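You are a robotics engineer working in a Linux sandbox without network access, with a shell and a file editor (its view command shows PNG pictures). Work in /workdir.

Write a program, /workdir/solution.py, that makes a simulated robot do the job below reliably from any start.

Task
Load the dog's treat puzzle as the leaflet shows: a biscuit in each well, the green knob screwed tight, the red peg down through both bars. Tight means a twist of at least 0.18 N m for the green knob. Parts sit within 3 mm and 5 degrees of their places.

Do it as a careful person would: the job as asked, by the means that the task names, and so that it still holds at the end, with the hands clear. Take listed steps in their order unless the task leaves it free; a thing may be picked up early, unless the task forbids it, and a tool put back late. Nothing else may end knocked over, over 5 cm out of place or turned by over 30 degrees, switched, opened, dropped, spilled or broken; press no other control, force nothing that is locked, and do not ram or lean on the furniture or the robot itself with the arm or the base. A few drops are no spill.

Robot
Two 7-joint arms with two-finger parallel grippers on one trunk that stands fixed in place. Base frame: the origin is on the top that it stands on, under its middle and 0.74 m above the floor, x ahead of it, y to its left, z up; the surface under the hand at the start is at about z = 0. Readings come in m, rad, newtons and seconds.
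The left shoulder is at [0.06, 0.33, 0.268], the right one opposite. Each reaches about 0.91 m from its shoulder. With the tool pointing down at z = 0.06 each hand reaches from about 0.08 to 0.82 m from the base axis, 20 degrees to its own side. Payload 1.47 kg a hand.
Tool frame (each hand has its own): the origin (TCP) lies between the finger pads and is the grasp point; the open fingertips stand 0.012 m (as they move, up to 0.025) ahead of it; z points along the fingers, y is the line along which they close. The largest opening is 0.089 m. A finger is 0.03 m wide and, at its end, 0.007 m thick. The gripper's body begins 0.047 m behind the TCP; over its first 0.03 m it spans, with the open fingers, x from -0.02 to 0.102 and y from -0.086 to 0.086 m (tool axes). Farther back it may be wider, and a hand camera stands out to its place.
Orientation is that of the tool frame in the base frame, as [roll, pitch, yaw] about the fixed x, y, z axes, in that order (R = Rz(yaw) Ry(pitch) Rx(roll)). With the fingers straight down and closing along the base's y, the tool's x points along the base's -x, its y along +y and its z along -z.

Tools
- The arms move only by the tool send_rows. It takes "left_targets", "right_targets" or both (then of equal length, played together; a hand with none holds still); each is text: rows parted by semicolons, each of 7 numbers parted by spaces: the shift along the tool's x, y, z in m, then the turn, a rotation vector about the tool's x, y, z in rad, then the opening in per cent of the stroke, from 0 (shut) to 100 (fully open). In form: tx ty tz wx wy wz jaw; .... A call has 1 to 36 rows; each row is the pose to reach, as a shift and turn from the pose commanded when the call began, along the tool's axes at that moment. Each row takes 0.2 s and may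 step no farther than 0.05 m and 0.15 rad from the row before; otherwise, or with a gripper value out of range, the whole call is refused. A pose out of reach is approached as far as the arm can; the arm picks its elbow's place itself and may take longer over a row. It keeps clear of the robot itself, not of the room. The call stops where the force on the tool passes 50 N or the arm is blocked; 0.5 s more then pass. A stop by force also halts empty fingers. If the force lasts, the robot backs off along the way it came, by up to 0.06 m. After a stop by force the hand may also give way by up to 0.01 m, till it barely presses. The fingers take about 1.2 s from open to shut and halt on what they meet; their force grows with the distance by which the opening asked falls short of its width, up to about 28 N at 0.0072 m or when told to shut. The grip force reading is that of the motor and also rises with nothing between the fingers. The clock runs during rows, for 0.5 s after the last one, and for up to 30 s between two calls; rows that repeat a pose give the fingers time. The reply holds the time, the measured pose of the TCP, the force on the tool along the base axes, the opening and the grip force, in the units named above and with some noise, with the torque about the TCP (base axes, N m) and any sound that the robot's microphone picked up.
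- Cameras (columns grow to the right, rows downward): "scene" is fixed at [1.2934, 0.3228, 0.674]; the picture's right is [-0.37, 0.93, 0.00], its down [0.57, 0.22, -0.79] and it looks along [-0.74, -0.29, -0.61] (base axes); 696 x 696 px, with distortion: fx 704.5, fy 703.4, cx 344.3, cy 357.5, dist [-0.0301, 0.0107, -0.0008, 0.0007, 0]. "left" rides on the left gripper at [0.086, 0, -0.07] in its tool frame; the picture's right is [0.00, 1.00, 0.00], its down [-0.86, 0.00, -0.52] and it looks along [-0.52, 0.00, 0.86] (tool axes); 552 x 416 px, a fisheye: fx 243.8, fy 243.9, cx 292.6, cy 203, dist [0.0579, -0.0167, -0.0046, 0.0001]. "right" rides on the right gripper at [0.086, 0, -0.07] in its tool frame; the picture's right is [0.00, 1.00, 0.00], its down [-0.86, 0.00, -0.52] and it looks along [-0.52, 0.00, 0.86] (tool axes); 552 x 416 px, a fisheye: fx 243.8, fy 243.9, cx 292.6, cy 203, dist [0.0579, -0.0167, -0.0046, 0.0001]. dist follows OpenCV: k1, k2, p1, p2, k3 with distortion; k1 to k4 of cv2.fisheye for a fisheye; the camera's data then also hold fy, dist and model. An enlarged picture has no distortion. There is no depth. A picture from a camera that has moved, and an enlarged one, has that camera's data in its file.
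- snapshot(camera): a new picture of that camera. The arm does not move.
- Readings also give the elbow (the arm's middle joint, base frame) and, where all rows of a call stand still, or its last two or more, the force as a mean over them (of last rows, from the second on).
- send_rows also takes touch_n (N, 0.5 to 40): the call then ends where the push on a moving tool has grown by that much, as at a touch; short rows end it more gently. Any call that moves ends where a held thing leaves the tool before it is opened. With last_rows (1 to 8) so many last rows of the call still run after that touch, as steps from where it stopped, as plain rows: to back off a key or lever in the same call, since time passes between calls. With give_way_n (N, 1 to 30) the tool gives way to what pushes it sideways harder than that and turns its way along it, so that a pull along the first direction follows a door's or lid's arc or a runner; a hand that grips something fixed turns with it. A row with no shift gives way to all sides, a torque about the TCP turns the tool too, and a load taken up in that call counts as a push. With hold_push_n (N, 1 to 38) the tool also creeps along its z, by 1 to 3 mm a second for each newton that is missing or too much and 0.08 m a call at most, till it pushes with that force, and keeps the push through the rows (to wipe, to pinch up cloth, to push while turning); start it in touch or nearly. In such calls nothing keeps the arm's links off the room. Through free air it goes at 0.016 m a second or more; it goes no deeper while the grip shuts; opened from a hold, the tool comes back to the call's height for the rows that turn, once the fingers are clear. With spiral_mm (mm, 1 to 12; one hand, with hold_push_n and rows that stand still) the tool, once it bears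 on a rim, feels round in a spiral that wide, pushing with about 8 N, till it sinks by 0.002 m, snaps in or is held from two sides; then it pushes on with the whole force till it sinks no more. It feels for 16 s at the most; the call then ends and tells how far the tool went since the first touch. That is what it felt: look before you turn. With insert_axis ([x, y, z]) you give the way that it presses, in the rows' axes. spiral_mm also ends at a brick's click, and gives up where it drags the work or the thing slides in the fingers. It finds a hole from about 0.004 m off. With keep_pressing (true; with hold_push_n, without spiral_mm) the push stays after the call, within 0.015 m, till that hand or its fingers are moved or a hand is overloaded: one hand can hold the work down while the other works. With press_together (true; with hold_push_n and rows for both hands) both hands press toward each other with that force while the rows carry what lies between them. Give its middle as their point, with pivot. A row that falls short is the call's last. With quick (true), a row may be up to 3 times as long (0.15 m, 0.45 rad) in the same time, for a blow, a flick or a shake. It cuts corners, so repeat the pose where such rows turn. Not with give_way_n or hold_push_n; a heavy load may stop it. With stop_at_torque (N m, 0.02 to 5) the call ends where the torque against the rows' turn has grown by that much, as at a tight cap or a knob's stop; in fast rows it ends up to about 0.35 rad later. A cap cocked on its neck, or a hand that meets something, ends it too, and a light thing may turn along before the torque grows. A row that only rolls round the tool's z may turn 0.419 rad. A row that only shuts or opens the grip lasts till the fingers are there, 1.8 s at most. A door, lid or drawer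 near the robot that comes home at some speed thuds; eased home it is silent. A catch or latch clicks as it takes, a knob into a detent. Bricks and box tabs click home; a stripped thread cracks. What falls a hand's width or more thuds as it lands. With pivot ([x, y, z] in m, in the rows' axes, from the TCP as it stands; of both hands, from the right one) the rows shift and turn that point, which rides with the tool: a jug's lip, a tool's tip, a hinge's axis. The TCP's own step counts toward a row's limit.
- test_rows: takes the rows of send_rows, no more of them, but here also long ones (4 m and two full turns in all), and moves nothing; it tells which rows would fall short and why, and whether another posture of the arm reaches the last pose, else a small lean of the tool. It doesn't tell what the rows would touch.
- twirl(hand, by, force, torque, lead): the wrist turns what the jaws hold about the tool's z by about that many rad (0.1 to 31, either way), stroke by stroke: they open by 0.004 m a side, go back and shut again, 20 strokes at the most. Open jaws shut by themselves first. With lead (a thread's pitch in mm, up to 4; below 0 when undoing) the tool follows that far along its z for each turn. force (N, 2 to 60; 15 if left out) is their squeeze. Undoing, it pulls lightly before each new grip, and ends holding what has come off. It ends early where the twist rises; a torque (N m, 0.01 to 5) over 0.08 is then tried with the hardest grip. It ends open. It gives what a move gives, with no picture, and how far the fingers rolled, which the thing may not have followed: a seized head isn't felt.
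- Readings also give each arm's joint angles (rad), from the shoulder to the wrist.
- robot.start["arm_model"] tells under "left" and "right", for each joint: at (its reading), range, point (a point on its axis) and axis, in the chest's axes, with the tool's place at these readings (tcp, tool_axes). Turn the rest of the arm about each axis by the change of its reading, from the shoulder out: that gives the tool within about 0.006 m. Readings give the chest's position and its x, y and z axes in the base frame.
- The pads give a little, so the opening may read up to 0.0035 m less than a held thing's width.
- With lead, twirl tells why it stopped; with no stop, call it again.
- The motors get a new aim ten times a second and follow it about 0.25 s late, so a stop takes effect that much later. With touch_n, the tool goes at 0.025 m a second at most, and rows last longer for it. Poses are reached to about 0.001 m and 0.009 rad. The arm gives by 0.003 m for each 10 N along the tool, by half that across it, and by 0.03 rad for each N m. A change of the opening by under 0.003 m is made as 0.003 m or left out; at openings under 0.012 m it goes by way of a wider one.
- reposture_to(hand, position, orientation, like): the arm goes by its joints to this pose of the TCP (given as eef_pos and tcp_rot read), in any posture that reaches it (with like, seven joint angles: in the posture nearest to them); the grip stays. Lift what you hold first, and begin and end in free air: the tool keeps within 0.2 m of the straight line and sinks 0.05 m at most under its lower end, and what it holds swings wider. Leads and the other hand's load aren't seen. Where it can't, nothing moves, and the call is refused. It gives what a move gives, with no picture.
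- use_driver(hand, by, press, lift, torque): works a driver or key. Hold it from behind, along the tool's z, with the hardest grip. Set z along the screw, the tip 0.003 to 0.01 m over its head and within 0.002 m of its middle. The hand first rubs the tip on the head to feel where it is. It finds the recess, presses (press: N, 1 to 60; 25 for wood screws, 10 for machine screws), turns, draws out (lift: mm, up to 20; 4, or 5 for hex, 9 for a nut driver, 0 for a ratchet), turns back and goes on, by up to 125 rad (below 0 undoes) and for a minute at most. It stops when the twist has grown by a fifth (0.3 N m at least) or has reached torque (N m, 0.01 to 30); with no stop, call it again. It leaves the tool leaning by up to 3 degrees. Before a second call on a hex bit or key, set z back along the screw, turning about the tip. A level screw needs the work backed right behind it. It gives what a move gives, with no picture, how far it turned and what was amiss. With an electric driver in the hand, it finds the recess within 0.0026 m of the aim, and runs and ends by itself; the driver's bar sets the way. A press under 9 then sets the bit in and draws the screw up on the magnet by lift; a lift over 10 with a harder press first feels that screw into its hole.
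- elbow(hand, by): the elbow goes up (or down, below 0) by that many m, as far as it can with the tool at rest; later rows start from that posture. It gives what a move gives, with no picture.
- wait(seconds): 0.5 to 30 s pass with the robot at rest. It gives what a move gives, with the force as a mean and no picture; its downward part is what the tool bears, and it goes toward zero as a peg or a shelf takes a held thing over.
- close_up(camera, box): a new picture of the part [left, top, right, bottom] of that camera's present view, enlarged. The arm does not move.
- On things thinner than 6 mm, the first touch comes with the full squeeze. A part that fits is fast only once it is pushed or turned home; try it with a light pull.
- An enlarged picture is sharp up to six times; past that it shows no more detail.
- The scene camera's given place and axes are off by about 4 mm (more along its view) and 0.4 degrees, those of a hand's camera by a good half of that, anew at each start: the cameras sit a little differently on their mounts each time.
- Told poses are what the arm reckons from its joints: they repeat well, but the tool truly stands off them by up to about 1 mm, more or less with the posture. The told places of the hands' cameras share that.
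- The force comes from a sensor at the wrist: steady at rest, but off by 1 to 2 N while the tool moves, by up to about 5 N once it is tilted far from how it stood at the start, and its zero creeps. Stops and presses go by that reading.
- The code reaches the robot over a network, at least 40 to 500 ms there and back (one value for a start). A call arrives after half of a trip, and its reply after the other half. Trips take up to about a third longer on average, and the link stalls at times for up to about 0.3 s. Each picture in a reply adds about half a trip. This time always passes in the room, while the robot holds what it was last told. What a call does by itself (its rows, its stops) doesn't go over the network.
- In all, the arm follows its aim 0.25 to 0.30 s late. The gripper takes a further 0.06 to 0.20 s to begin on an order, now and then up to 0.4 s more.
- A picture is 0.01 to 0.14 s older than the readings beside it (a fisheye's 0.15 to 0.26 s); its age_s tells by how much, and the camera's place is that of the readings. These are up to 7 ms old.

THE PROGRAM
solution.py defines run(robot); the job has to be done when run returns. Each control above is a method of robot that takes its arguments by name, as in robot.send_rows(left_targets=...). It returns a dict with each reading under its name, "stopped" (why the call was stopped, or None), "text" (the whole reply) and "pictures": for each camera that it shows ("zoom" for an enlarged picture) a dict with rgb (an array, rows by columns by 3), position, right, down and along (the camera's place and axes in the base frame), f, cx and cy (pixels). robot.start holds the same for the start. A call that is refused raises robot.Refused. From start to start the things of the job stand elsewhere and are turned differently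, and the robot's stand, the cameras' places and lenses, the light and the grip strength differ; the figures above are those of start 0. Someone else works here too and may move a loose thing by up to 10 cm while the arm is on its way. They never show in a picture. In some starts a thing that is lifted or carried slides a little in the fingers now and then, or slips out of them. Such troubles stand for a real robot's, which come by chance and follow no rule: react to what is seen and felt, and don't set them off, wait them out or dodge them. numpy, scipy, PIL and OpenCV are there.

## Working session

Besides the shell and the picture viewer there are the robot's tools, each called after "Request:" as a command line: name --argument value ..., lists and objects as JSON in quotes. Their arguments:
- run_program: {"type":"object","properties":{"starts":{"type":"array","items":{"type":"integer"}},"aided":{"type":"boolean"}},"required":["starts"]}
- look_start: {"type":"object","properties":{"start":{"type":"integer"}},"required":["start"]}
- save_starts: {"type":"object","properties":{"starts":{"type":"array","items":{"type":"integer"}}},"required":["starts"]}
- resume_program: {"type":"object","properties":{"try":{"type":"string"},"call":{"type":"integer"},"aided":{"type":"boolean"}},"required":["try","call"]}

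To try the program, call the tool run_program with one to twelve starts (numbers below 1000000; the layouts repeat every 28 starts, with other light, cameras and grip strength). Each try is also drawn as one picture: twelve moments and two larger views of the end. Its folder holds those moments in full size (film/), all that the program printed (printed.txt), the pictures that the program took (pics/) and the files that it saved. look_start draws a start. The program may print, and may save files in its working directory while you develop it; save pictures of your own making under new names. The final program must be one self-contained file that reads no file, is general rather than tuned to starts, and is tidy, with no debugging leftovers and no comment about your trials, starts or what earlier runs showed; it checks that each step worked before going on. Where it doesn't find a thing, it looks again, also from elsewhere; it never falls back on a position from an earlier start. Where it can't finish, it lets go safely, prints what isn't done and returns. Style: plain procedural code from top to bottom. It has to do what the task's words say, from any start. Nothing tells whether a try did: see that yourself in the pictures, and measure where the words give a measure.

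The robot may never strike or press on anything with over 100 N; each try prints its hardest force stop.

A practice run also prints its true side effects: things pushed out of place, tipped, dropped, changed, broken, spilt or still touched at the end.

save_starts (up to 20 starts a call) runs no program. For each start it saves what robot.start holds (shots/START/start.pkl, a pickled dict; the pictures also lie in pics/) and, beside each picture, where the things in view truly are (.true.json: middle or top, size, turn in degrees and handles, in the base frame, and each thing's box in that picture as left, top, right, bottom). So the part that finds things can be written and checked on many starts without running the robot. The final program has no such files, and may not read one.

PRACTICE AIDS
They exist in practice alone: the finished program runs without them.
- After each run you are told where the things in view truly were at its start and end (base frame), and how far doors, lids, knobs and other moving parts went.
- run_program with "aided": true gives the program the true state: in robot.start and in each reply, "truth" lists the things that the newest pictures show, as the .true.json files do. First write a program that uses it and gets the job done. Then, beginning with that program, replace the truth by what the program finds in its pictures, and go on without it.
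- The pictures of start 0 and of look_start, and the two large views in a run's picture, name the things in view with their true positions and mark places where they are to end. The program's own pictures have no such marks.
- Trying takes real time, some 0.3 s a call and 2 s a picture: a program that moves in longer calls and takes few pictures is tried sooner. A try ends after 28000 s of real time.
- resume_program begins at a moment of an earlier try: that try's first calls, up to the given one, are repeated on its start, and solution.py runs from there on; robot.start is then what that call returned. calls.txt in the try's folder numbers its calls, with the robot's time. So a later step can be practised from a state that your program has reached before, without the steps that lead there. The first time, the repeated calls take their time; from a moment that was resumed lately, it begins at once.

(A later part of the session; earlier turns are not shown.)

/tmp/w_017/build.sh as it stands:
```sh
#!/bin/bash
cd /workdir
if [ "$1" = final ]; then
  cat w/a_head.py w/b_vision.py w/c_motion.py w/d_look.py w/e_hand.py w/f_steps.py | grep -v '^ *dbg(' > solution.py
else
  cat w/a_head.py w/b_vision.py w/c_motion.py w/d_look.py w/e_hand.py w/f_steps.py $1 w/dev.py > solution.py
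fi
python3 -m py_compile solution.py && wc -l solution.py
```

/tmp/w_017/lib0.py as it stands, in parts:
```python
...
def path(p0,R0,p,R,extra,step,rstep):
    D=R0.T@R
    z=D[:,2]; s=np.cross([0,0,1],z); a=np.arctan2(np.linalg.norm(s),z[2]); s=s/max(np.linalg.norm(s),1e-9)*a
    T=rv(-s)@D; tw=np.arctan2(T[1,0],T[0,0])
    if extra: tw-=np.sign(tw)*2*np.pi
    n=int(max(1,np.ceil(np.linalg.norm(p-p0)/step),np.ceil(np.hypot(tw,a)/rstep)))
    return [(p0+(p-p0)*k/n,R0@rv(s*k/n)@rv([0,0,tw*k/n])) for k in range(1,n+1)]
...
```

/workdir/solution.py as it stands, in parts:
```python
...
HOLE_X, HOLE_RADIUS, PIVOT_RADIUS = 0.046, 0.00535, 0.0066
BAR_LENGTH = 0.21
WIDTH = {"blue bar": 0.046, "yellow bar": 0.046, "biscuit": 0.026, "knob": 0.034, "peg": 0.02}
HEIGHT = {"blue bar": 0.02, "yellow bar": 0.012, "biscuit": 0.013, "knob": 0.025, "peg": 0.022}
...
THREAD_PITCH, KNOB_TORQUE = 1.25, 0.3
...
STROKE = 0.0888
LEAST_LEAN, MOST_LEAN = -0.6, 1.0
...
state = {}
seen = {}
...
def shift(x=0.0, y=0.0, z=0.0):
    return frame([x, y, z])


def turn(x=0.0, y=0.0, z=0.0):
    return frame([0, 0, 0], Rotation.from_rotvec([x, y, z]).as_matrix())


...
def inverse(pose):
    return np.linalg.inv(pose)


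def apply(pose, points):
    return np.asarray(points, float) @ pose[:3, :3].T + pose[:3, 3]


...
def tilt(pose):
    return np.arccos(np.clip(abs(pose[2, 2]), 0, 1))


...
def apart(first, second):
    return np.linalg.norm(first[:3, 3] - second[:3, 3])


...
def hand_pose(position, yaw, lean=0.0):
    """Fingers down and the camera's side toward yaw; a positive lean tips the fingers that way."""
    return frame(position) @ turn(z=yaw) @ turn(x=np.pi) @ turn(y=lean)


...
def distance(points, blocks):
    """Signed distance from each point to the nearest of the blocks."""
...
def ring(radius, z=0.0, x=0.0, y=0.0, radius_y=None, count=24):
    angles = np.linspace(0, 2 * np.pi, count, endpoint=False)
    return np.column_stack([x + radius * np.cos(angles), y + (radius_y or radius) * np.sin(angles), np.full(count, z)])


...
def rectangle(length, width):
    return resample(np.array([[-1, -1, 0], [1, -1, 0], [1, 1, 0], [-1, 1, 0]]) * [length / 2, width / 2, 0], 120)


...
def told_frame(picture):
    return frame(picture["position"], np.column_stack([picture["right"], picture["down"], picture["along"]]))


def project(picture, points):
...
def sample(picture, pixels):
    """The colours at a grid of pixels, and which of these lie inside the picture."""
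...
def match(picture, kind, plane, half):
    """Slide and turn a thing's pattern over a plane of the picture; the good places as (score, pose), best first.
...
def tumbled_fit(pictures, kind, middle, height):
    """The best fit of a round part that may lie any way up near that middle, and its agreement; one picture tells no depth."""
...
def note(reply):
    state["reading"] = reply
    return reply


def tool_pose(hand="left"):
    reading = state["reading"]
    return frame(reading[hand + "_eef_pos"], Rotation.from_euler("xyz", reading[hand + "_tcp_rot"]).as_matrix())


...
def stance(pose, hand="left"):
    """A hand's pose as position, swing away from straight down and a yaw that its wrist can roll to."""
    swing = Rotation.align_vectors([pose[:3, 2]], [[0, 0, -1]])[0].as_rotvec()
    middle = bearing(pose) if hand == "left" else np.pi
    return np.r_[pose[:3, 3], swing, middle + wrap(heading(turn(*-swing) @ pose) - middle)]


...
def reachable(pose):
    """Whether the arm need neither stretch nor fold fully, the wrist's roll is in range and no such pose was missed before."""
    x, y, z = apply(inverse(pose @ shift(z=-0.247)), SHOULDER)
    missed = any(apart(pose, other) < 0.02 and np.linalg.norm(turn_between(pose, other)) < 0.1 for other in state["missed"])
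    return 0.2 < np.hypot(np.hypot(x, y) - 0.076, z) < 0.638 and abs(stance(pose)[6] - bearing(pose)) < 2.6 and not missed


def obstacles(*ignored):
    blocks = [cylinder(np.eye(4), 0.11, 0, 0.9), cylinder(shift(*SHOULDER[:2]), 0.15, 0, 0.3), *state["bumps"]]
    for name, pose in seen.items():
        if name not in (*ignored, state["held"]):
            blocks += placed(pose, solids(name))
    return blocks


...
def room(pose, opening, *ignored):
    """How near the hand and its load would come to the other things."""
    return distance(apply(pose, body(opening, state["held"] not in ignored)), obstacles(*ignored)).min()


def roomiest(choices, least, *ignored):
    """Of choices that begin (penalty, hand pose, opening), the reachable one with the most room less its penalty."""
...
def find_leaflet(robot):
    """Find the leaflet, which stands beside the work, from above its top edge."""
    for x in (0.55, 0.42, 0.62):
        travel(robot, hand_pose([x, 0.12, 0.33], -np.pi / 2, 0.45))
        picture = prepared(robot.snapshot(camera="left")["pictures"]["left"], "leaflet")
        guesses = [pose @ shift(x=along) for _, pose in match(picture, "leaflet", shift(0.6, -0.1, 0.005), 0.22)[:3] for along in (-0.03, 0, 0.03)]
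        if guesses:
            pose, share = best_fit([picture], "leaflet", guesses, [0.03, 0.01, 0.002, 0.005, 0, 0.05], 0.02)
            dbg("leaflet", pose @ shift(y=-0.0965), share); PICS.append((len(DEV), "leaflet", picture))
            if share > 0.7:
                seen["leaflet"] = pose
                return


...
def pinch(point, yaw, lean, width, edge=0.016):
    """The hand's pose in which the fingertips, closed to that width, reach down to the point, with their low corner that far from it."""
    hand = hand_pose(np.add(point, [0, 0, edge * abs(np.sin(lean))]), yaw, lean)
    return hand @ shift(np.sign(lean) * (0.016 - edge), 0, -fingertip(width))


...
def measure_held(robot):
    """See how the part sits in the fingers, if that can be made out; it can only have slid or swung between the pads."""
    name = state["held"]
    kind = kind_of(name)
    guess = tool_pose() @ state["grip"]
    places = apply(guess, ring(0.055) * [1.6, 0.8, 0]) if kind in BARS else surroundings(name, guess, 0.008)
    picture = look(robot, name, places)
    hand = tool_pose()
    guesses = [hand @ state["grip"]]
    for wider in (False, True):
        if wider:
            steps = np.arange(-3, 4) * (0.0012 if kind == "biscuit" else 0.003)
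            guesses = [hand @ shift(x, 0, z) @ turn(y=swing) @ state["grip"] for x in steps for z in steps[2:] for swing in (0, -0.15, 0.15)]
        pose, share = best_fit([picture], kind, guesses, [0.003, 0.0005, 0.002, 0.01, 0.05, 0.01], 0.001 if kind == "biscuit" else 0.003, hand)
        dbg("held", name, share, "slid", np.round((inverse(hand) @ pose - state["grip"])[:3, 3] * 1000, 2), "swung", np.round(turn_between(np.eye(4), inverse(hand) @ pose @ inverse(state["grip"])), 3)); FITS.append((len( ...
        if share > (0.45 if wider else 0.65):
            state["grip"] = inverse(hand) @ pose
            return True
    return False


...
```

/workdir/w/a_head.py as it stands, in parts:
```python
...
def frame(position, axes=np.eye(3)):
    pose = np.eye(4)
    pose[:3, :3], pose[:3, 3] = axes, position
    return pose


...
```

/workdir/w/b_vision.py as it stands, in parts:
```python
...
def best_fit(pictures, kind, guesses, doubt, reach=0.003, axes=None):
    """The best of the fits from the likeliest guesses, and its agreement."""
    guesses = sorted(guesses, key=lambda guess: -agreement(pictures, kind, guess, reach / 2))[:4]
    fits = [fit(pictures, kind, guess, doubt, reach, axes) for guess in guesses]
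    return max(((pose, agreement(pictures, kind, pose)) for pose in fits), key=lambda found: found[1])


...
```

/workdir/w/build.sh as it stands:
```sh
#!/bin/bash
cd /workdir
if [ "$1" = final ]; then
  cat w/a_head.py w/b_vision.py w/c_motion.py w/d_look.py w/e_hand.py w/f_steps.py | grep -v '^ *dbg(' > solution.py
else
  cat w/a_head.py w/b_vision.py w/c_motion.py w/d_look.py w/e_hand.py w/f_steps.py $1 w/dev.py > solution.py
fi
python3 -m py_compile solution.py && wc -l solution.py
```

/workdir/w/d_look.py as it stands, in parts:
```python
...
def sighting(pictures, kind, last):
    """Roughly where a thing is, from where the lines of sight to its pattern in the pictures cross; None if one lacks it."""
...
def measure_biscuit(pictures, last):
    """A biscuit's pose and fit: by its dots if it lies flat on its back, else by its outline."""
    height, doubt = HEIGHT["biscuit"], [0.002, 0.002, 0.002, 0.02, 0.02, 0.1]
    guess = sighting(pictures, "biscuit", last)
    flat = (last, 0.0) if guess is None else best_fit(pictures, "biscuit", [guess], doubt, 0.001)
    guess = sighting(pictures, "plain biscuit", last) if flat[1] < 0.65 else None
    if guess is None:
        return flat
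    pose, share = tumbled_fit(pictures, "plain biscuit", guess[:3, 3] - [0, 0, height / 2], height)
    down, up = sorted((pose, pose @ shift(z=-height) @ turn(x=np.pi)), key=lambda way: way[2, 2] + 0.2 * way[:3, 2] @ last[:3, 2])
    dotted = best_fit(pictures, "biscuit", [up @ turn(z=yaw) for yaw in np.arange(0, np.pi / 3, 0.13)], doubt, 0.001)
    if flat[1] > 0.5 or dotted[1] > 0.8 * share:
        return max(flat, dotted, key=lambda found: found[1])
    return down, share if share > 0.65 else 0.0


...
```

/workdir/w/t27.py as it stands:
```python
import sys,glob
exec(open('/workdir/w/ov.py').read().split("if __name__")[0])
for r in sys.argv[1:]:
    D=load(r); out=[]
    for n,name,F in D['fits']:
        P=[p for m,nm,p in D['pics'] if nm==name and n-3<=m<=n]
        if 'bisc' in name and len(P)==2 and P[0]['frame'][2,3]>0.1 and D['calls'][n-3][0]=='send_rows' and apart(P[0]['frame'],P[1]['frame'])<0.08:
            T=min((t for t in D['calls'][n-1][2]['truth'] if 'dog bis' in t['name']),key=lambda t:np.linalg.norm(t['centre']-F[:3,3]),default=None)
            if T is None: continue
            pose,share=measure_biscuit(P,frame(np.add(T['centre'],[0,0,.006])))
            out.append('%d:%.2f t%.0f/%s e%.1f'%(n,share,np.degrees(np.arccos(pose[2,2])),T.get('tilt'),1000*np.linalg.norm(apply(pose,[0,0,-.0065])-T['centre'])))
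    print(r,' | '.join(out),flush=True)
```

```bash
cd /workdir; cat w/f_steps.py; cat w/dev.py
```

```text
# ---------------------------------------------------------------- the steps

def well(owner, side):
    """The mouth of a well, in the base's frame."""
    return (np.eye(4) if owner == "base" else seat(owner)) @ shift(x=side * WELL_X)


def empty_wells(owner):
    return [side for side in (-1, 1) if (owner, side) not in state["filled"]]


def put_biscuit(robot, owner):
    """Put a loose biscuit into an empty well: one that lies on the puzzle, or else the nearest."""
    loose = BISCUITS[len(state["filled"]):]
    search(robot, *loose)
    known = sorted((seen.pop(name) for name in loose if name in seen), key=lambda pose: (pose[2, 3] < 0.03, apart(pose, state["aim"])))
    seen.update(zip(loose, known))
    take(robot, loose[0])
    goal = line_up(robot, well(owner, empty_wells(owner)[0]) @ shift(z=0.0095), 0.058 if owner == "base" else 0.038)
    move(robot, shift(z=0.012) @ goal, pace=0.012)
    if lower(robot, goal, 0.002) > 0.003:
        raise Trouble("the biscuit does not go into the well")
    release(robot, 0.0012)
    del seen[loose[0]]


def look_into(robot, owner, side):
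    """Where the top of a well's biscuit belongs, and where it is if it lies flat there; one that lies askew is noted as loose."""
    name = BISCUITS[len(state["filled"])]
    for hand in viewpoints(owner, (seen["base"] @ well(owner, side))[:3, 3], 0.18):
        travel(robot, hand)
    find_puzzle(robot, 0.4 * side * WELL_X)
    mouth = seen["base"] @ well(owner, side)
    picture = look(robot, owner, apply(mouth, ring(0.03)))
    top = fit([picture], "well", mouth, [0.001, 0.001, 0, 0, 0, 0], 0.0015) @ shift(z=HEIGHT["biscuit"] - WELL_DEPTH)
    flat = [pose for score, pose in match(picture, "biscuit", top, 0.0045) if score > 0.6]
    for score, pose in match(picture, "plain biscuit", top, 0.01)[:1]:
        colours, _ = sample(picture, project(picture, apply(pose, ring(0.0098)))[None])
        least, most = np.percentile(likeness(colours, "brown", 1), [15, 85])
        dbg("well", len(flat), score, least / (most + 1e-9), apart(pose, top), "off", flat and np.round((flat[0] - top)[:2, 3] * 1000, 1), "mouth", np.round((top - mouth)[:2, 3] * 1000, 1))
        if score > 0.6 and least > 0.7 * most and apart(pose, top) < 0.0045:
            flat.append(pose)
        if score > 0.5 and not flat:
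            seen[name] = pose
    return top, flat[0] if flat else None


def centre_biscuit(robot, owner, top, biscuit):
    """Draw a biscuit to the middle of its well with an edge of the shut fingertips."""
    point = (top[:3, 3] + biscuit[:3, 3]) / 2
    best = roomiest([(0.001 * abs(yaw), pinch(point, yaw, lean, 0, 0), 0.0) for yaw in np.arange(-2, 2.1, 0.5) for lean in (0.4, -0.4)],
                    0.002, owner)
    if best:
        set_jaws(robot, 0.0)
        travel(robot, shift(z=0.02) @ best[1])
        if lower(robot, shift(z=0.002) @ best[1], 0.003) < 0.001:
            drag(robot, top[:3, 3] - biscuit[:3, 3])
        else:
            rise(robot)


def check_wells(robot, owner):
    """Look into the wells that were empty, and note those in which a biscuit lies flat, once it is near the middle."""
    for side in empty_wells(owner):
        top, biscuit = look_into(robot, owner, side)
        for _ in range(2):
            if biscuit is not None and apart(top, biscuit) > 0.0016:
                centre_biscuit(robot, owner, top, biscuit)
                top, biscuit = look_into(robot, owner, side)
        if biscuit is not None:
            seen.pop(BISCUITS[len(state["filled"])], None)
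            state["filled"].append((owner, side))


def is_over_seat(name, height):
    """Whether a part was last seen upright at its seat, or up to that much above it."""
    if name not in seen or "base" not in seen:
        return False
    off = inverse(seen["base"] @ seat(name)) @ seen[name]
    return np.hypot(*off[:2, 3]) < 0.0025 and -0.005 < off[2, 3] < height and tilt(off) < (0.3 if name == "peg" else 0.12)


def skew(name):
    """How far a bar is turned against the base."""
    return abs(wrap(heading(seen[name]) - heading(seen["base"])))


def is_seated(robot, name):
    """Whether a look from close by shows the part on its seat."""
    if name in state["mounted"]:
        state["mounted"].remove(name)
    locate(robot, name)
    find_puzzle(robot, 0.0)
    dbg("seated", name, inverse(seen["base"] @ seat(name)) @ seen[name])
    if is_over_seat(name, 0.002) and (name not in BARS or skew(name) < 0.02):
        state["mounted"].append(name)
    return name in state["mounted"]


def reach_round_knob(robot):
    """Bring the open fingers round the knob on the stud."""
    way = roomiest(grasps("knob", seen["knob"], True), 0.001, "knob")
    if way is None or not reach_round(robot, "knob", *way[1:3]):
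        raise Trouble("the fingers cannot get at the knob")


def turn_knob(robot, by, torque):
    """Turn the knob between the fingers by about that angle and let go; tells whether it has become tight."""
    state["tight"], left = False, abs(by)
    while left > 1:
        reply = note(robot.twirl(hand="left", by=np.sign(by) * min(left, 31), force=20, torque=torque, lead=np.sign(by) * THREAD_PITCH))
        dbg("twirl", reply["fingers rolled"], reply["strokes"], reply["stopped"], reply.get("heard"))
        if reply["stopped"]:
            state["tight"] = by > 0 and "rose to the torque" in reply["stopped"]
            break
        left -= max(abs(reply["fingers rolled"]), 3)
    state["aim"] = tool_pose()
    release(robot, 0.001)


def square_bars(robot):
    """Pinch the ends of the bars on the post, which turns them in line with the base; the knob must not clamp them."""
    if "knob" in state["mounted"]:
        locate(robot, "knob")
        reach_round_knob(robot)
        turn_knob(robot, -2.5, 3 * KNOB_TORQUE)
    locate(robot, "base")
    far = np.sign(np.cos(heading(seen["base"]) - bearing(seen["base"])))
    hand = seen["base"] @ pinch([far * WELL_X, 0, 0.008], 0.0 if far > 0 else np.pi, 0, WIDTH["blue bar"])
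    state["opening"] = STROKE
    travel(robot, shift(z=HOVER) @ hand)
    if not still_there(robot, "base", apply(seen["base"], ring(0.095, x=far * 0.4 * WELL_X))):
        raise Trouble("the base is not where it was")
    if lower(robot, hand) < 0.003:
        set_jaws(robot, WIDTH["blue bar"] - 0.004)
    release(robot)


def put_bar(robot, name):
    """Lower a bar over the post; one that is on it already but turned is only squared."""
    if is_over_seat("knob", 0.01) or (is_over_seat(name, 0.002) and skew(name) < 0.2):
        square_bars(robot)
        return
    take(robot, name)
    lift = STUD_HEIGHT - seat(name)[2, 3] + HEIGHT[name]
    goal = feel_in(robot, line_up(robot, seat(name), lift + 0.014), lift, 0.004, 8)
    settle(robot, shift(z=0.003) @ goal)
    lower(robot, shift(z=-0.002) @ goal, 0.001)
    release(robot)


def put_knob(robot, name):
    """Set the knob on the stud, unless it is on it already, and screw it tight."""
    if is_over_seat(name, 0.01):
        locate(robot, name)
        reach_round_knob(robot)
    else:
        take(robot, name)
        lift = STUD_HEIGHT + HEIGHT[name] - seat(name)[2, 3]
        goal = feel_in(robot, line_up(robot, seat(name), lift + 0.015), lift, 0.0105, 3)
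        lower(robot, goal, 0.001, 3)
        seen[name], state["held"] = tool_pose() @ state["grip"], None
    turn_knob(robot, 90, KNOB_TORQUE)


def put_peg(robot, name):
    """Lower the peg into its hole; if that is blocked, the bars have to be squared again."""
    if not is_seated(robot, "yellow bar"):
        raise Trouble("the bars are not in line with the base")
    take(robot, name)
    goal = line_up(robot, seat(name), SHAFT_LENGTH + 0.015)
    try:
        feel_in(robot, goal, SHAFT_LENGTH, 0.002 + 0.008 * np.sin(tilt(goal)), 6)
    except Trouble:
        state["mounted"].remove("yellow bar")
        raise
    release(robot, 0.003)


def check_peg(robot, name):
    """If the peg stands in its hole, press it home with the shut fingers and feel whether its head is down."""
    locate(robot, name)
    find_puzzle(robot, 0.0)
    dbg("seated peg", inverse(seen["base"] @ seat("peg")) @ seen["peg"])
    if is_over_seat(name, 0.02):
        hand = pinch(apply(seen["base"] @ seat(name), [0, 0, HEIGHT[name] / 2]), heading(seen["base"]) + np.pi, 0, 0)
        set_jaws(robot, 0.0)
        travel(robot, shift(z=0.03) @ hand)
        lower(robot, shift(z=-0.003) @ hand, 0.002, 10)
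        dbg("peg height", tool_pose()[2, 3] - hand[2, 3])
        if abs(tool_pose()[2, 3] - hand[2, 3]) < 0.002:
            state["mounted"].append(name)
        rise(robot)


def recover(robot):
    """After trouble, back off and free the hand; a part that cannot be carried off is set down where it is."""
    for last in (False, False, True):
        state["aim"] = tool_pose()
        if state["held"] and not gripping():
            state["held"] = None
        try:
            rise(robot, np.clip(0.11 - state["aim"][2, 3], 0.005, 0.06) if state["held"] in BISCUITS else 0.06)
            if state["held"] and last:
                set_down(robot, shift(z=-state["aim"][2, 3]) @ state["aim"], 0.12)
            elif state["held"]:
                lay_down(robot)
            return
        except (Trouble, robot.Refused) as trouble:
            print(f"While backing off: {trouble}")
            dbg("TROUBLE in recover", trouble)


def attempt(robot, step, *details):
    """Gives what the step gives, or False if it runs into trouble."""
    try:
        return step(robot, *details)
    except (Trouble, robot.Refused) as trouble:
        print(f"Trouble: {trouble}")
        dbg("TROUBLE", trouble)
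        recover(robot)
        return False


def carry_out(robot, step, name):
    """Carry out a step or its check, once the base's pose is known."""
    if "base" not in seen:
        locate(robot, "base")
    step(robot, name)


def survey(robot):
    """Make room, calibrate the camera and find the things."""
    park_right_arm(robot)
    rise(robot, 0.34 - state["aim"][2, 3])
    untwist(robot)
    find_leaflet(robot)
    calibrate(robot)
    search(robot, "board", "knob", "peg", *BARS, *BISCUITS)
    if "board" in seen:
        attempt(robot, locate, "board")
    return True


STEPS = [
    ("a biscuit in each well of the base", put_biscuit, check_wells, "base"),
    ("the blue bar on the post", put_bar, is_seated, "blue bar"),
    ("a biscuit in each well of the blue bar", put_biscuit, check_wells, "blue bar"),
    ("the yellow bar on the post", put_bar, is_seated, "yellow bar"),
    ("the knob screwed tight", put_knob, is_seated, "knob"),
    ("the peg through both bars", put_peg, check_peg, "peg"),
]


def pending():
    """The steps that no check has shown to be done, in their order."""
    done = [name for name in state["mounted"] if name != "knob" or state["tight"]]
    return [step for step in STEPS if (empty_wells(step[3]) if step[1] is put_biscuit else step[3] not in done)]


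def work(robot):
    """Try the first pending step and, whatever came of it, check it; give up on one that has had its share of tries."""
    tries = []
    while pending() and tries.count(pending()[0]) < 8:
        tries.append(pending()[0])
        _, action, check, name = tries[-1]
        dbg("STEP", tries[-1][0])
        attempt(robot, carry_out, action, name)
        attempt(robot, carry_out, check, name)


def run(robot):
    note(robot.start)
    lens = robot.start["pictures"]["left"]
    seen.clear()
    state.update(aim=tool_pose(), opening=STROKE, held=None, grip=np.eye(4), filled=[], mounted=[], missed=[], bumps=[], tight=False,
                 lens=lens, mount=inverse(tool_pose()) @ told_frame(lens), correction=np.eye(4))
    if attempt(robot, survey) or attempt(robot, survey):
        work(robot)
    recover(robot)
    print("Not done: " + "; ".join(step[0] for step in pending()) if pending() else "The puzzle is loaded.")


# ---- dev harness
import pickle, time, traceback
SNAP = {}; DEV = []; PICS = []; FITS = []
TXT = open("log.txt", "w")
def fmt(P): return "None" if P is None else '%.4f,%.4f,%.4f y%.1f t%.1f' % (*P[:3, 3], np.degrees(heading(P)), np.degrees(tilt(P)))
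def dbg(*a):
    TXT.write("[%d] " % len(DEV) + " ".join(fmt(x) if getattr(x, "shape", 0) == (4, 4) else ("%.4f" % x if isinstance(x, float) else str(x)) for x in a) + "\n"); TXT.flush()
class Logged:
    def __init__(self, robot):
        self.robot, self.start, self.Refused = robot, robot.start, robot.Refused
    def __getattr__(self, name):
        def call(**kw):
            t = time.time(); SNAP[len(DEV)] = pickle.dumps(({k: (v if k != "lens" else {**v, "rgb": None}) for k, v in state.items() if k != "reading"}, seen, {k: v for k, v in state.get("reading", {}).items() if k not in ("pictures", "truth", "arm_model")}))
            r = getattr(self.robot, name)(**kw)
            DEV.append((name, {k: v for k, v in kw.items() if not k.endswith("targets")}, {k: v for k, v in r.items() if k != "pictures"}))
            if "left_eef_pos" in r:
                dbg("  ", name, DEV[-1][1], "n%d" % (kw.get("left_targets", "").count(";") + 1), r["clock"], r["left_eef_pos"], r["left_tcp_rot"], "F", r["left_contact_force"], "gap", r["left_finger_gap"], r["left_gripper_force"], "J7", r["left_joint angles"][6], r["stopped"] or "", "%.1fs" % (time.time() - t))
            return r
        return call
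_run = run
def run(robot):
    try:
        _run(Logged(robot))
    except Exception:
        print(traceback.format_exc()[-900:]); dbg(traceback.format_exc())
    finally:
        pickle.dump(dict(calls=DEV, pics=[(n, name, {**p, "rgb": cv2.imencode(".png", p["rgb"])[1]}) for n, name, p in PICS], fits=FITS, snap=SNAP, truth=robot.start.get("truth")), open("dev.pkl", "wb"))
```

```bash
cd /workdir; cat > w/p2.py <<'EOF'
import sys; sys.path.insert(0,'/workdir/w'); from sub import *
sub(Dl,'''    guess = sighting(pictures, "biscuit", last)
    flat = (last, 0.0) if guess is None else best_fit(pictures, "biscuit", [guess], doubt, 0.001)
''','''    guess, flat = sighting(pictures, "biscuit", last), (last, 0.0)
    if guess is not None:
        poses, shares = zip(*[best_fit([picture], "biscuit", [guess], doubt, 0.0015) for picture in pictures])
        flat = frame(np.mean(poses, axis=0)[:3, 3], poses[0][:3, :3]), min(shares)
''')
EOF
python3 w/p2.py; w/build.sh; for r in 033_start46 032_start29 033_start34 033_start30 033_start32 032_start39; do timeout 550 python3 w/t27.py $r > /tmp/o_$r.txt 2>&1 & done; wait; cat /tmp/o_03*.txt; nproc
```

```text
1508 solution.py
032_start29 44:0.93 t1/0 e1.1 | 47:0.93 t1/0 e0.9 | 76:0.92 t1/0 e0.9 | 79:0.92 t1/0 e0.8 | 171:0.89 t1/0 e1.2 | 174:0.88 t1/0 e1.3 | 217:0.93 t1/0 e0.4 | 220:0.95 t1/0 e0.4
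032_start39 51:0.89 t1/0 e0.5 | 54:0.93 t1/0 e0.3 | 94:0.88 t1/0 e0.3 | 97:0.88 t1/0 e0.5 | 127:0.92 t1/0 e0.4 | 130:0.94 t1/0 e0.2 | 223:0.92 t0/0 e0.6 | 265:0.89 t1/0 e0.8 | 268:0.92 t1/0 e0.7 | 297:0.90 t1/0 e0.4 | 300:0.90 t1/0 e0.3 | 330:0.92 t1/0 e0.6 | 333:0.92 t1/0 e0.5
033_start30 46:0.93 t1/0 e1.3 | 69:0.91 t1/0 e1.3 | 72:0.91 t1/0 e1.0 | 112:0.91 t1/0 e1.3 | 115:0.92 t1/0 e0.9 | 205:0.92 t1/0 e1.2 | 208:0.92 t1/0 e1.0 | 248:0.96 t1/0 e0.5 | 251:0.94 t1/0 e0.5
033_start32 48:0.92 t0/0 e0.9 | 71:0.92 t1/0 e1.6 | 74:0.93 t1/0 e1.6 | 103:0.89 t1/0 e0.7 | 112:0.89 t1/0 e0.4 | 214:0.89 t1/0 e1.5 | 217:0.89 t1/0 e1.4 | 246:0.91 t2/0 e0.8 | 249:0.91 t1/0 e0.9 | 266:0.92 t1/0 e1.5 | 269:0.94 t1/0 e1.6
033_start34 70:0.89 t1/0 e0.8 | 136:0.94 t98/97 e0.7 | 156:0.87 t0/0 e0.6 | 159:0.89 t1/0 e0.6 | 202:0.86 t1/0 e0.8 | 205:0.85 t1/0 e0.4 | 284:0.90 t1/0 e0.9 | 327:0.89 t1/0 e0.9 | 330:0.90 t1/0 e0.4
033_start46 47:0.90 t1/0 e0.3 | 53:0.93 t1/0 e0.2 | 62:0.92 t0/0 e0.2 | 71:0.91 t1/0 e0.6 | 80:0.94 t1/0 e0.5 | 83:0.94 t1/0 e0.8 | 123:0.91 t1/0 e0.9 | 147:0.67 t83/97 e1.0 | 167:0.85 t176/180 e2.1 | 187:0.83 t83/97 e3.3 | 207:0.92 t0/0 e0.9 | 216:0.93 t0/0 e1.1 | 219:0.93 t1/0 e1.3 | 298:0.89 t1/0 e1.7 | 307:0.88 t1/0 e1.9 | 316:0.94 t1/0 e1.8 | 348:0.89 t1/0 e1.1 | 351:0.91 t1/0 e1.5
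2
```

```bash
cd /workdir; sed -n '/^def measure_biscuit/,/^def measure(/p' w/d_look.py; for n in knob peg 'blue bar' 'yellow bar' base board; do echo "== $n"; grep -h "locate $n" runs/03[23]_*/log.txt | awk '{printf "%.2f\n",$NF}' | sort -n | tr '\n' ' ' | cut -c1-260; echo; done; echo; grep -h "TROUBLE" runs/032_*/log.txt | cut -d' ' -f2- | sort | uniq -c
```

```text
def measure_biscuit(pictures, last):
    """A biscuit's pose and fit: by its dots if it lies flat on its back, else by its outline."""
    height, doubt = HEIGHT["biscuit"], [0.002, 0.002, 0.002, 0.02, 0.02, 0.1]
    guess, flat = sighting(pictures, "biscuit", last), (last, 0.0)
    if guess is not None:
        poses, shares = zip(*[best_fit([picture], "biscuit", [guess], doubt, 0.0015) for picture in pictures])
        flat = frame(np.mean(poses, axis=0)[:3, 3], poses[0][:3, :3]), min(shares)
    guess = sighting(pictures, "plain biscuit", last) if flat[1] < 0.65 else None
    if guess is None:
        return flat
    pose, share = tumbled_fit(pictures, "plain biscuit", guess[:3, 3] - [0, 0, height / 2], height)
    down, up = sorted((pose, pose @ shift(z=-height) @ turn(x=np.pi)), key=lambda way: way[2, 2] + 0.2 * way[:3, 2] @ last[:3, 2])
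    dotted = best_fit(pictures, "biscuit", [up @ turn(z=yaw) for yaw in np.arange(0, np.pi / 3, 0.13)], doubt, 0.001)
    if flat[1] > 0.5 or dotted[1] > 0.8 * share:
        return max(flat, dotted, key=lambda found: found[1])
    return down, share if share > 0.65 else 0.0


def measure(pictures, name):
== knob
0.00 0.79 0.80 0.81 0.82 0.82 0.83 0.85 0.85 0.86 0.86 0.86 0.87 0.87 0.87 0.87 0.87 0.88 0.88 0.88 0.88 0.88 0.89 0.89 0.89 0.89 0.90 0.90 0.90 0.90 0.91 0.91 

== peg
0.75 0.78 0.79 0.81 0.81 0.82 0.82 0.83 0.83 0.84 0.85 0.85 0.85 0.86 0.86 0.88 0.88 0.88 0.90 0.91 0.92 0.92 0.92 0.94 0.94 0.94 0.95 0.95 0.97 0.97 0.98 0.98 1.00 1.00 

== blue bar
0.00 0.00 0.40 0.75 0.77 0.86 0.87 0.89 0.90 0.93 0.93 0.93 0.94 0.94 0.95 0.95 0.95 0.96 0.96 0.96 0.96 0.97 0.97 0.98 0.98 0.98 0.98 0.98 0.98 0.98 0.98 0.98 0.98 0.98 0.98 0.99 0.99 0.99 0.99 0.99 0.99 1.00 1.00 1.00 1.00 1.00 1.00 1.00 1.00 1.00 

== yellow bar
0.00 0.79 0.81 0.83 0.88 0.89 0.89 0.90 0.90 0.91 0.91 0.92 0.92 0.92 0.92 0.92 0.93 0.93 0.93 0.93 0.94 0.94 0.94 0.94 0.94 0.95 0.95 0.96 0.96 0.96 0.96 0.96 0.97 0.97 0.97 0.97 0.98 0.98 0.98 0.98 0.98 0.98 0.98 0.99 0.99 0.99 0.99 0.99 0.99 0.99 0.99 0.99 

== base
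0.98 1.00 

== board
0.69 0.72 0.76 0.84 0.85 0.86 0.86 0.86 0.88 0.88 0.92 0.93 0.94 0.95 


      2 TROUBLE the arm does not reach its goal
      1 TROUBLE the arm stopped: stopped in row 13 (left hand): the held thing left the tool; the commanded pose is now the measured one
      1 TROUBLE the arm stopped: stopped in row 18 (left hand): the held thing left the tool; the commanded pose is now the measured one
      3 TROUBLE the arm stopped: stopped in row 5 (left hand): the held thing left the tool; the commanded pose is now the measured one
      2 TROUBLE the arm stopped: stopped in row 6 (left hand): the held thing left the tool; the commanded pose is now the measured one
      1 TROUBLE the bars are not in line with the base
```

```bash
cd /workdir; for n in biscuit knob peg 'blue bar' 'yellow bar' base; do echo "== still $n"; grep -h "still $n" runs/03[23]_*/log.txt | awk '{printf "%.2f\n",$(NF-2)}' | sort -n | tr '\n' ' ' | cut -c1-200; echo;  echo "== held $n"; grep -h "held $n" runs/03[23]_*/log.txt | sed 's/ slid.*//' | awk '{printf "%.2f\n",$NF}' | sort -n | tr '\n' ' ' | cut -c1-200; echo; done; awk 'length>140' w/[a-f]_*.py | grep -v '^ *dbg(' | wc -l
```

```text
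== still biscuit
0.17 0.46 0.70 0.72 0.77 0.77 0.78 0.78 0.79 0.79 0.79 0.82 0.82 0.82 0.82 0.84 0.84 0.84 0.84 0.84 0.85 0.85 0.85 0.85 0.85 0.86 0.86 0.87 0.87 0.87 0.87 0.87 0.88 0.88 0.88 0.88 0.88 0.89 0.89 0.89 

== held biscuit
0.42 0.48 0.57 0.74 0.76 0.80 0.81 0.81 0.81 0.81 0.82 0.82 0.83 0.83 0.83 0.83 0.84 0.84 0.84 0.85 0.85 0.85 0.85 0.85 0.85 0.85 0.86 0.87 0.87 0.88 0.88 0.89 0.90 0.90 0.91 0.91 0.92 0.94 0.94 0.94 

== still knob
0.93 0.93 0.93 0.94 0.94 0.95 0.95 0.96 0.96 0.96 0.96 0.97 0.97 0.97 0.97 0.99 

== held knob
0.90 0.92 0.92 0.92 0.93 0.93 0.93 0.94 0.95 0.95 0.95 0.96 0.96 0.97 

== still peg
0.85 0.88 0.93 0.94 0.95 0.97 0.98 0.99 0.99 1.00 1.00 1.00 1.00 1.00 1.00 1.00 1.00 1.00 1.00 

== held peg
0.55 0.82 0.93 0.95 0.97 0.97 0.98 0.98 0.98 0.98 0.98 0.98 0.98 0.98 0.99 1.00 1.00 1.00 1.00 1.00 

== still blue bar
0.12 0.13 0.91 0.94 0.97 0.98 0.98 0.98 0.98 0.98 0.99 0.99 0.99 0.99 0.99 0.99 0.99 0.99 0.99 1.00 1.00 1.00 1.00 1.00 1.00 1.00 1.00 1.00 1.00 1.00 1.00 

== held blue bar
0.58 0.91 0.95 0.95 0.96 0.96 0.96 0.96 0.97 0.97 0.98 0.98 0.98 0.98 0.98 0.98 0.99 0.99 0.99 0.99 0.99 0.99 0.99 0.99 0.99 0.99 0.99 1.00 1.00 1.00 

== still yellow bar
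0.90 0.91 0.95 0.97 0.97 0.98 0.98 0.99 0.99 0.99 0.99 0.99 0.99 0.99 0.99 0.99 0.99 0.99 0.99 0.99 0.99 0.99 0.99 1.00 1.00 1.00 1.00 1.00 1.00 

== held yellow bar
0.97 0.97 0.97 0.97 0.97 0.98 0.99 0.99 0.99 0.99 0.99 0.99 0.99 0.99 0.99 1.00 1.00 1.00 1.00 1.00 1.00 1.00 1.00 1.00 1.00 1.00 1.00 1.00 

== still base
0.40 0.82 0.86 0.86 0.87 0.87 0.88 0.88 0.88 0.88 0.88 0.89 0.89 0.89 0.90 0.90 0.91 0.91 0.91 0.91 0.92 0.92 0.92 0.92 0.92 0.92 0.92 0.92 0.93 0.93 0.93 0.93 0.94 0.94 0.94 0.94 0.94 0.94 0.94 0.94 

== held base

9
```

```bash
cd /workdir; w/build.sh final; awk 'length>132 {print FILENAME":"FNR": "length": "$0}' solution.py | cut -c1-220; python3 - <<'EOF'
import ast,collections
src=open('/workdir/solution.py').read(); t=ast.parse(src)
uses=collections.Counter(n.id for n in ast.walk(t) if isinstance(n,ast.Name) and isinstance(n.ctx,ast.Load))
for n in t.body:
    if isinstance(n,ast.FunctionDef):
        if not uses[n.name]: print('unused fn',n.name)
        loads={m.id for m in ast.walk(n) if isinstance(m,ast.Name) and isinstance(m.ctx,ast.Load)}
        for m in ast.walk(n):
            if isinstance(m,ast.Name) and isinstance(m.ctx,ast.Store) and m.id not in loads and m.id!='_': print('unused local',n.name,m.id)
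        for a in n.args.args:
            if a.arg not in loads: print('unused arg',n.name,a.arg)
    elif isinstance(n,ast.Assign):
        for m in ast.walk(n.targets[0]):
            if isinstance(m,ast.Name) and not uses[m.id]: print('unused const',m.id)
    elif isinstance(n,(ast.Import,ast.ImportFrom)):
        for a in n.names:
            if not uses[a.asname or a.name]: print('unused import',a.name)
import builtins
defined={n.name for n in ast.walk(t) if isinstance(n,ast.FunctionDef)}|{m.id for m in ast.walk(t) if isinstance(m,ast.Name) and isinstance(m.ctx,ast.Store)}|{a.arg for a in ast.walk(t) if isinstance(a,ast.arg)}|{a.asname or a.name for n in ast.walk(t) if isinstance(n,(ast.Import,ast.ImportFrom)) for a in n.names}|{n.name for n in ast.walk(t) if isinstance(n,(ast.ClassDef,ast.ExceptHandler))}|set(dir(builtins))
print('undefined',set(uses)-defined)
EOF
grep -n "PICS\|FITS\|dbg\|fmt" solution.py; grep -il "warning" runs/03[23]_*/printed.txt
```

```text
1454 solution.py
solution.py:211: 136:     """What the camera sees of a thing: its convex bodies as point sets, the upper first, and the closed curves on its top or bottom."""
solution.py:225: 134:         return [body], [rectangle(BAR_LENGTH, WIDTH[kind])[::2], ring(PIVOT_RADIUS), peg_hole] + (wells if kind == "blue bar" else [])
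solution.py:453: 135:     inner, outer = (sample(picture, project(picture, middle + scale * (rim - middle) + offsets[:, None]))[0] for scale in (0.85, 1.15))
solution.py:613: 133:     """Whether a joint is near its end, the stretched arm's shoulder is turned round or the upright hand's wrist is bent backward."""
solution.py:616: 138:     return np.abs(joints[0:5:2]).max() > 2.9 or "at its end" in state["reading"]["text"] or turned or (joints[5] < 0 and tilt(hand) < 0.2)
solution.py:657: 139:     corners = [start, shift(z=0.4 - start[2, 3]) @ start, hand_pose([0.2, -0.4, 0.42], np.pi), hand_pose([0.12, -0.58, 0.42], np.pi - 0.8)]
solution.py:696: 133:     choices = [(lean, more) for lean in (0, 0.3, -0.25, 0.55, -0.5, 0.8) for more in (0, 0.6, -0.6, 1.2, -1.2, 1.8, -1.8, 2.5, -2.5)]
solution.py:701: 146:         if all(reachable(pose) and room(pose, state["opening"]) > 0.02 for pose in poses) and distance(np.array(rays), obstacles(name)).min() > 0:
solution.py:711: 147:         guesses = [pose @ shift(x=along) for _, pose in match(picture, "leaflet", shift(0.6, -0.1, 0.005), 0.22)[:3] for along in (-0.03, 0, 0.03)]
solution.py:761: 137:         if (thorough or score > 0.45) and score < 1.7 and free and all(np.linalg.norm((pose - other)[:2, 3]) > 0.018 for other in taken):
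solution.py:840: 133:         pose, _ = best_fit(pictures, name, [pose @ turn(x=roll) for roll in (0, -0.2, 0.2)], [0.003, 0.003, 0.003, 0.02, 0.02, 0.02])
solution.py:846: 152:         return (pose, share) if share > 0.7 else max((pose, share), tumbled_fit(pictures, name, guess[:3, 3], HEIGHT[name]), key=lambda found: found[1])
solution.py:906: 138:             off = [project({**picture, "frame": picture["frame"] @ correction}, apply(base, marks)) - pixels for picture, pixels in views]
solution.py:921: 137:     """The hand's pose in which the fingertips, closed to that width, reach down to the point, with their low corner that far from it."""
solution.py:941: 155:             ways += [(0.003 * lean + 0.03 * abs(back) + 0.2 * short + 0.002 * level, axes @ pinch([-back, 0, short - HEIGHT[kind]], 0, lean, width), width)
solution.py:942: 143:                      for back in np.arange(-0.03, 0.086, 0.01) for lean in np.arange(0, 0.96, 0.08) for short in (0.002, HEIGHT[kind] - 0.009)]
solution.py:952: 137:                 left = min(max(LEAST_LEAN - upright, upright - MOST_LEAN, 0) for upright in lean + toward + 2 * np.pi * np.arange(-1, 2))
solution.py:963: 141:             ways += [(0.0002 * order + 2 * short, pinch([x, y, max(z - 0.0085, floor + 0.0015) + short], topward + side, lean, width), width)
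solution.py:965: 144:     return [(penalty + extra, hand, width + 2 * play, width) for penalty, hand, width in ways for play, extra in ((0.007, 0), (0.0035, 0.0015))]
solution.py:1021: 139:     """Poses in which the held part can lie, turned upright if it can be: on its board if it is small, or on the free side of the table."""
solution.py:1070: 136:     presses = [(0.002 * abs(np.cos(yaw)) + 0.1 * abs(off) + 0.01 * abs(lean), pinch(top, topward + yaw, lean, 0, 0) @ shift(x=off), 0.0)
solution.py:1071: 133:                for yaw in np.arange(0, 2 * np.pi, np.pi / 6) for lean, off in ((0, 0), (0, -0.009), (0, 0.009), (0.4, 0), (-0.4, 0))]
solution.py:1126: 141:             guesses = [hand @ shift(x, 0, z) @ turn(y=swing) @ state["grip"] for x in steps for z in steps[2:] for swing in (0, -0.15, 0.15)]
solution.py:1127: 143:         pose, share = best_fit([picture], kind, guesses, [0.003, 0.0005, 0.002, 0.01, 0.05, 0.01], 0.001 if kind == "biscuit" else 0.003, hand)
solution.py:1152: 135:             choices.append((0.001 * abs(stance(hand)[6] - liked) + 0.02 * lean, shift(z=0.012) @ hand, state["width"] + 0.008, turned))
solution.py:1197: 135:     known = sorted((seen.pop(name) for name in loose if name in seen), key=lambda pose: (pose[2, 3] < 0.03, apart(pose, state["aim"])))
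solution.py:1231: 136:     best = roomiest([(0.001 * abs(yaw), pinch(point, yaw, lean, 0, 0), 0.0) for yaw in np.arange(-2, 2.1, 0.5) for lean in (0.4, -0.4)],
solution.py:1290: 136:         reply = note(robot.twirl(hand="left", by=np.sign(by) * min(left, 31), force=20, torque=torque, lead=np.sign(by) * THREAD_PITCH))
solution.py:1449: 133:     state.update(aim=tool_pose(), opening=STROKE, held=None, grip=np.eye(4), filled=[], mounted=[], missed=[], bumps=[], tight=False,
unused fn run
undefined set()
```

```bash
cd /workdir; cp -r w /tmp/w_backup_034 2>/dev/null; cat > w/p3.py <<'EOF'
import sys; sys.path.insert(0,'/workdir/w'); from sub import *
sub(B,'"""What the camera sees of a thing: its convex bodies as point sets, the upper first, and the closed curves on its top or bottom."""',
      '"""What the camera sees of a thing: its convex bodies as point sets, the upper first, and the curves on its ends."""') if 'What the camera sees' in open(B).read() else \
sub(A,'"""What the camera sees of a thing: its convex bodies as point sets, the upper first, and the closed curves on its top or bottom."""',
      '"""What the camera sees of a thing: its convex bodies as point sets, the upper first, and the curves on its ends."""')
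def anyf(a,b):
    fs=[f for f in (A,B,C,Dl,H,S) if a in open(f).read()]
    assert len(fs)==1,(fs,a); sub(fs[0],a,b)
anyf('''        return [body], [rectangle(BAR_LENGTH, WIDTH[kind])[::2], ring(PIVOT_RADIUS), peg_hole] + (wells if kind == "blue bar" else [])''',
'''        curves = [rectangle(BAR_LENGTH, WIDTH[kind])[::2], ring(PIVOT_RADIUS), peg_hole]
        return [body], curves + (wells if kind == "blue bar" else [])''')
anyf('''    inner, outer = (sample(picture, project(picture, middle + scale * (rim - middle) + offsets[:, None]))[0] for scale in (0.85, 1.15))''',
'''    inner, outer = (sample(picture, project(picture, middle + scale * (rim - middle) + offsets[:, None]))[0]
                    for scale in (0.85, 1.15))''')
anyf('''"""Whether a joint is near its end, the stretched arm's shoulder is turned round or the upright hand's wrist is bent backward."""''',
'''"""Whether a joint is near its end, the stretched arm's shoulder is turned round or the wrist is bent backward."""''')
anyf('''    return np.abs(joints[0:5:2]).max() > 2.9 or "at its end" in state["reading"]["text"] or turned or (joints[5] < 0 and tilt(hand) < 0.2)''',
'''    at_end = np.abs(joints[0:5:2]).max() > 2.9 or "at its end" in state["reading"]["text"]
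    return at_end or turned or (joints[5] < 0 and tilt(hand) < 0.2)''')
anyf('''    corners = [start, shift(z=0.4 - start[2, 3]) @ start, hand_pose([0.2, -0.4, 0.42], np.pi), hand_pose([0.12, -0.58, 0.42], np.pi - 0.8)]''',
'''    corners = [start, shift(z=0.4 - start[2, 3]) @ start,
               hand_pose([0.2, -0.4, 0.42], np.pi), hand_pose([0.12, -0.58, 0.42], np.pi - 0.8)]''')
anyf('''    choices = [(lean, more) for lean in (0, 0.3, -0.25, 0.55, -0.5, 0.8) for more in (0, 0.6, -0.6, 1.2, -1.2, 1.8, -1.8, 2.5, -2.5)]''',
'''    choices = [(lean, more) for lean in (0, 0.3, -0.25, 0.55, -0.5, 0.8)
               for more in (0, 0.6, -0.6, 1.2, -1.2, 1.8, -1.8, 2.5, -2.5)]''')
anyf('''        if all(reachable(pose) and room(pose, state["opening"]) > 0.02 for pose in poses) and distance(np.array(rays), obstacles(name)).min() > 0:''',
'''        free = all(reachable(pose) and room(pose, state["opening"]) > 0.02 for pose in poses)
        if free and distance(np.array(rays), obstacles(name)).min() > 0:''')
anyf('''        guesses = [pose @ shift(x=along) for _, pose in match(picture, "leaflet", shift(0.6, -0.1, 0.005), 0.22)[:3] for along in (-0.03, 0, 0.03)]''',
'''        places = match(picture, "leaflet", shift(0.6, -0.1, 0.005), 0.22)[:3]
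        guesses = [pose @ shift(x=along) for _, pose in places for along in (-0.03, 0, 0.03)]''')
anyf('''        if (thorough or score > 0.45) and score < 1.7 and free and all(np.linalg.norm((pose - other)[:2, 3]) > 0.018 for other in taken):''',
'''        new = all(np.linalg.norm((pose - other)[:2, 3]) > 0.018 for other in taken)
        if (thorough or score > 0.45) and score < 1.7 and free and new:''')
anyf('''        pose, _ = best_fit(pictures, name, [pose @ turn(x=roll) for roll in (0, -0.2, 0.2)], [0.003, 0.003, 0.003, 0.02, 0.02, 0.02])''',
'''        rolled = [pose @ turn(x=roll) for roll in (0, -0.2, 0.2)]
        pose, _ = best_fit(pictures, name, rolled, [0.003, 0.003, 0.003, 0.02, 0.02, 0.02])''')
anyf('''        return (pose, share) if share > 0.7 else max((pose, share), tumbled_fit(pictures, name, guess[:3, 3], HEIGHT[name]), key=lambda found: found[1])''',
'''        if share > 0.7:
            return pose, share
        return max((pose, share), tumbled_fit(pictures, name, guess[:3, 3], HEIGHT[name]), key=lambda found: found[1])''')
anyf('''            off = [project({**picture, "frame": picture["frame"] @ correction}, apply(base, marks)) - pixels for picture, pixels in views]''',
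'''            off = [project({**picture, "frame": picture["frame"] @ correction}, apply(base, marks)) - pixels
                   for picture, pixels in views]''')
anyf('''"""The hand's pose in which the fingertips, closed to that width, reach down to the point, with their low corner that far from it."""''',
'''"""The hand's pose in which the fingertips, closed to that width, reach down to the point, their low corner edge from it."""''')
anyf('''            ways += [(0.003 * lean + 0.03 * abs(back) + 0.2 * short + 0.002 * level, axes @ pinch([-back, 0, short - HEIGHT[kind]], 0, lean, width), width)
                     for back in np.arange(-0.03, 0.086, 0.01) for lean in np.arange(0, 0.96, 0.08) for short in (0.002, HEIGHT[kind] - 0.009)]''',
'''            ways += [(0.003 * lean + 0.03 * abs(back) + 0.2 * short + 0.002 * level,
                      axes @ pinch([-back, 0, short - HEIGHT[kind]], 0, lean, width), width)
                     for back in np.arange(-0.03, 0.086, 0.01) for lean in np.arange(0, 0.96, 0.08)
                     for short in (0.002, HEIGHT[kind] - 0.009)]''')
anyf('''                left = min(max(LEAST_LEAN - upright, upright - MOST_LEAN, 0) for upright in lean + toward + 2 * np.pi * np.arange(-1, 2))''',
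'''                uprights = lean + toward + 2 * np.pi * np.arange(-1, 2)
                left = min(max(LEAST_LEAN - upright, upright - MOST_LEAN, 0) for upright in uprights)''')
anyf('''            ways += [(0.0002 * order + 2 * short, pinch([x, y, max(z - 0.0085, floor + 0.0015) + short], topward + side, lean, width), width)''',
'''            low = max(z - 0.0085, floor + 0.0015)
            ways += [(0.0002 * order + 2 * short, pinch([x, y, low + short], topward + side, lean, width), width)''')
anyf('''    return [(penalty + extra, hand, width + 2 * play, width) for penalty, hand, width in ways for play, extra in ((0.007, 0), (0.0035, 0.0015))]''',
'''    return [(penalty + extra, hand, width + 2 * play, width)
            for penalty, hand, width in ways for play, extra in ((0.007, 0), (0.0035, 0.0015))]''')
anyf('''"""Poses in which the held part can lie, turned upright if it can be: on its board if it is small, or on the free side of the table."""''',
'''"""Poses in which the held part can lie, upright if it can be: on its board if it is small, or on the table's free side."""''')
anyf('''    presses = [(0.002 * abs(np.cos(yaw)) + 0.1 * abs(off) + 0.01 * abs(lean), pinch(top, topward + yaw, lean, 0, 0) @ shift(x=off), 0.0)
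               for yaw in np.arange(0, 2 * np.pi, np.pi / 6) for lean, off in ((0, 0), (0, -0.009), (0, 0.009), (0.4, 0), (-0.4, 0))]''',
'''    presses = [(0.002 * abs(np.cos(yaw)) + 0.1 * abs(off) + 0.01 * abs(lean),
                pinch(top, topward + yaw, lean, 0, 0) @ shift(x=off), 0.0)
               for yaw in np.arange(0, 2 * np.pi, np.pi / 6)
               for lean, off in ((0, 0), (0, -0.009), (0, 0.009), (0.4, 0), (-0.4, 0))]''')
anyf('''            guesses = [hand @ shift(x, 0, z) @ turn(y=swing) @ state["grip"] for x in steps for z in steps[2:] for swing in (0, -0.15, 0.15)]
        pose, share = best_fit([picture], kind, guesses, [0.003, 0.0005, 0.002, 0.01, 0.05, 0.01], 0.001 if kind == "biscuit" else 0.003, hand)''',
'''            guesses = [hand @ shift(x, 0, z) @ turn(y=swing) @ state["grip"]
                       for x in steps for z in steps[2:] for swing in (0, -0.15, 0.15)]
        pose, share = best_fit([picture], kind, guesses, doubt, 0.001 if kind == "biscuit" else 0.003, hand)''')
anyf('''    guesses = [hand @ state["grip"]]
    for wider''','''    guesses, doubt = [hand @ state["grip"]], [0.003, 0.0005, 0.002, 0.01, 0.05, 0.01]
    for wider''')
anyf('''            choices.append((0.001 * abs(stance(hand)[6] - liked) + 0.02 * lean, shift(z=0.012) @ hand, state["width"] + 0.008, turned))''',
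'''            penalty = 0.001 * abs(stance(hand)[6] - liked) + 0.02 * lean
            choices.append((penalty, shift(z=0.012) @ hand, state["width"] + 0.008, turned))''')
anyf('''    known = sorted((seen.pop(name) for name in loose if name in seen), key=lambda pose: (pose[2, 3] < 0.03, apart(pose, state["aim"])))''',
'''    known = [seen.pop(name) for name in loose if name in seen]
    known.sort(key=lambda pose: (pose[2, 3] < 0.03, apart(pose, state["aim"])))''')
anyf('''    best = roomiest([(0.001 * abs(yaw), pinch(point, yaw, lean, 0, 0), 0.0) for yaw in np.arange(-2, 2.1, 0.5) for lean in (0.4, -0.4)],
                    0.002, owner)''',
'''    presses = [(0.001 * abs(yaw), pinch(point, yaw, lean, 0, 0), 0.0) for yaw in np.arange(-2, 2.1, 0.5) for lean in (0.4, -0.4)]
    best = roomiest(presses, 0.002, owner)''')
anyf('''    state["tight"], left = False, abs(by)
    while left > 1:
        reply = note(robot.twirl(hand="left", by=np.sign(by) * min(left, 31), force=20, torque=torque, lead=np.sign(by) * THREAD_PITCH))''',
'''    state["tight"], way, left = False, np.sign(by), abs(by)
    while left > 1:
        reply = note(robot.twirl(hand="left", by=way * min(left, 31), force=20, torque=torque, lead=way * THREAD_PITCH))''')
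anyf('''    state.update(aim=tool_pose(), opening=STROKE, held=None, grip=np.eye(4), filled=[], mounted=[], missed=[], bumps=[], tight=False,
                 lens=lens, mount=inverse(tool_pose()) @ told_frame(lens), correction=np.eye(4))''',
'''    state.update(aim=tool_pose(), opening=STROKE, held=None, grip=np.eye(4), missed=[], bumps=[],
                 filled=[], mounted=[], tight=False,
                 lens=lens, mount=inverse(tool_pose()) @ told_frame(lens), correction=np.eye(4))''')
EOF
python3 w/p3.py && w/build.sh final && awk 'length>132' solution.py | wc -l; w/build.sh
```

```text
1477 solution.py
0
1531 solution.py
```

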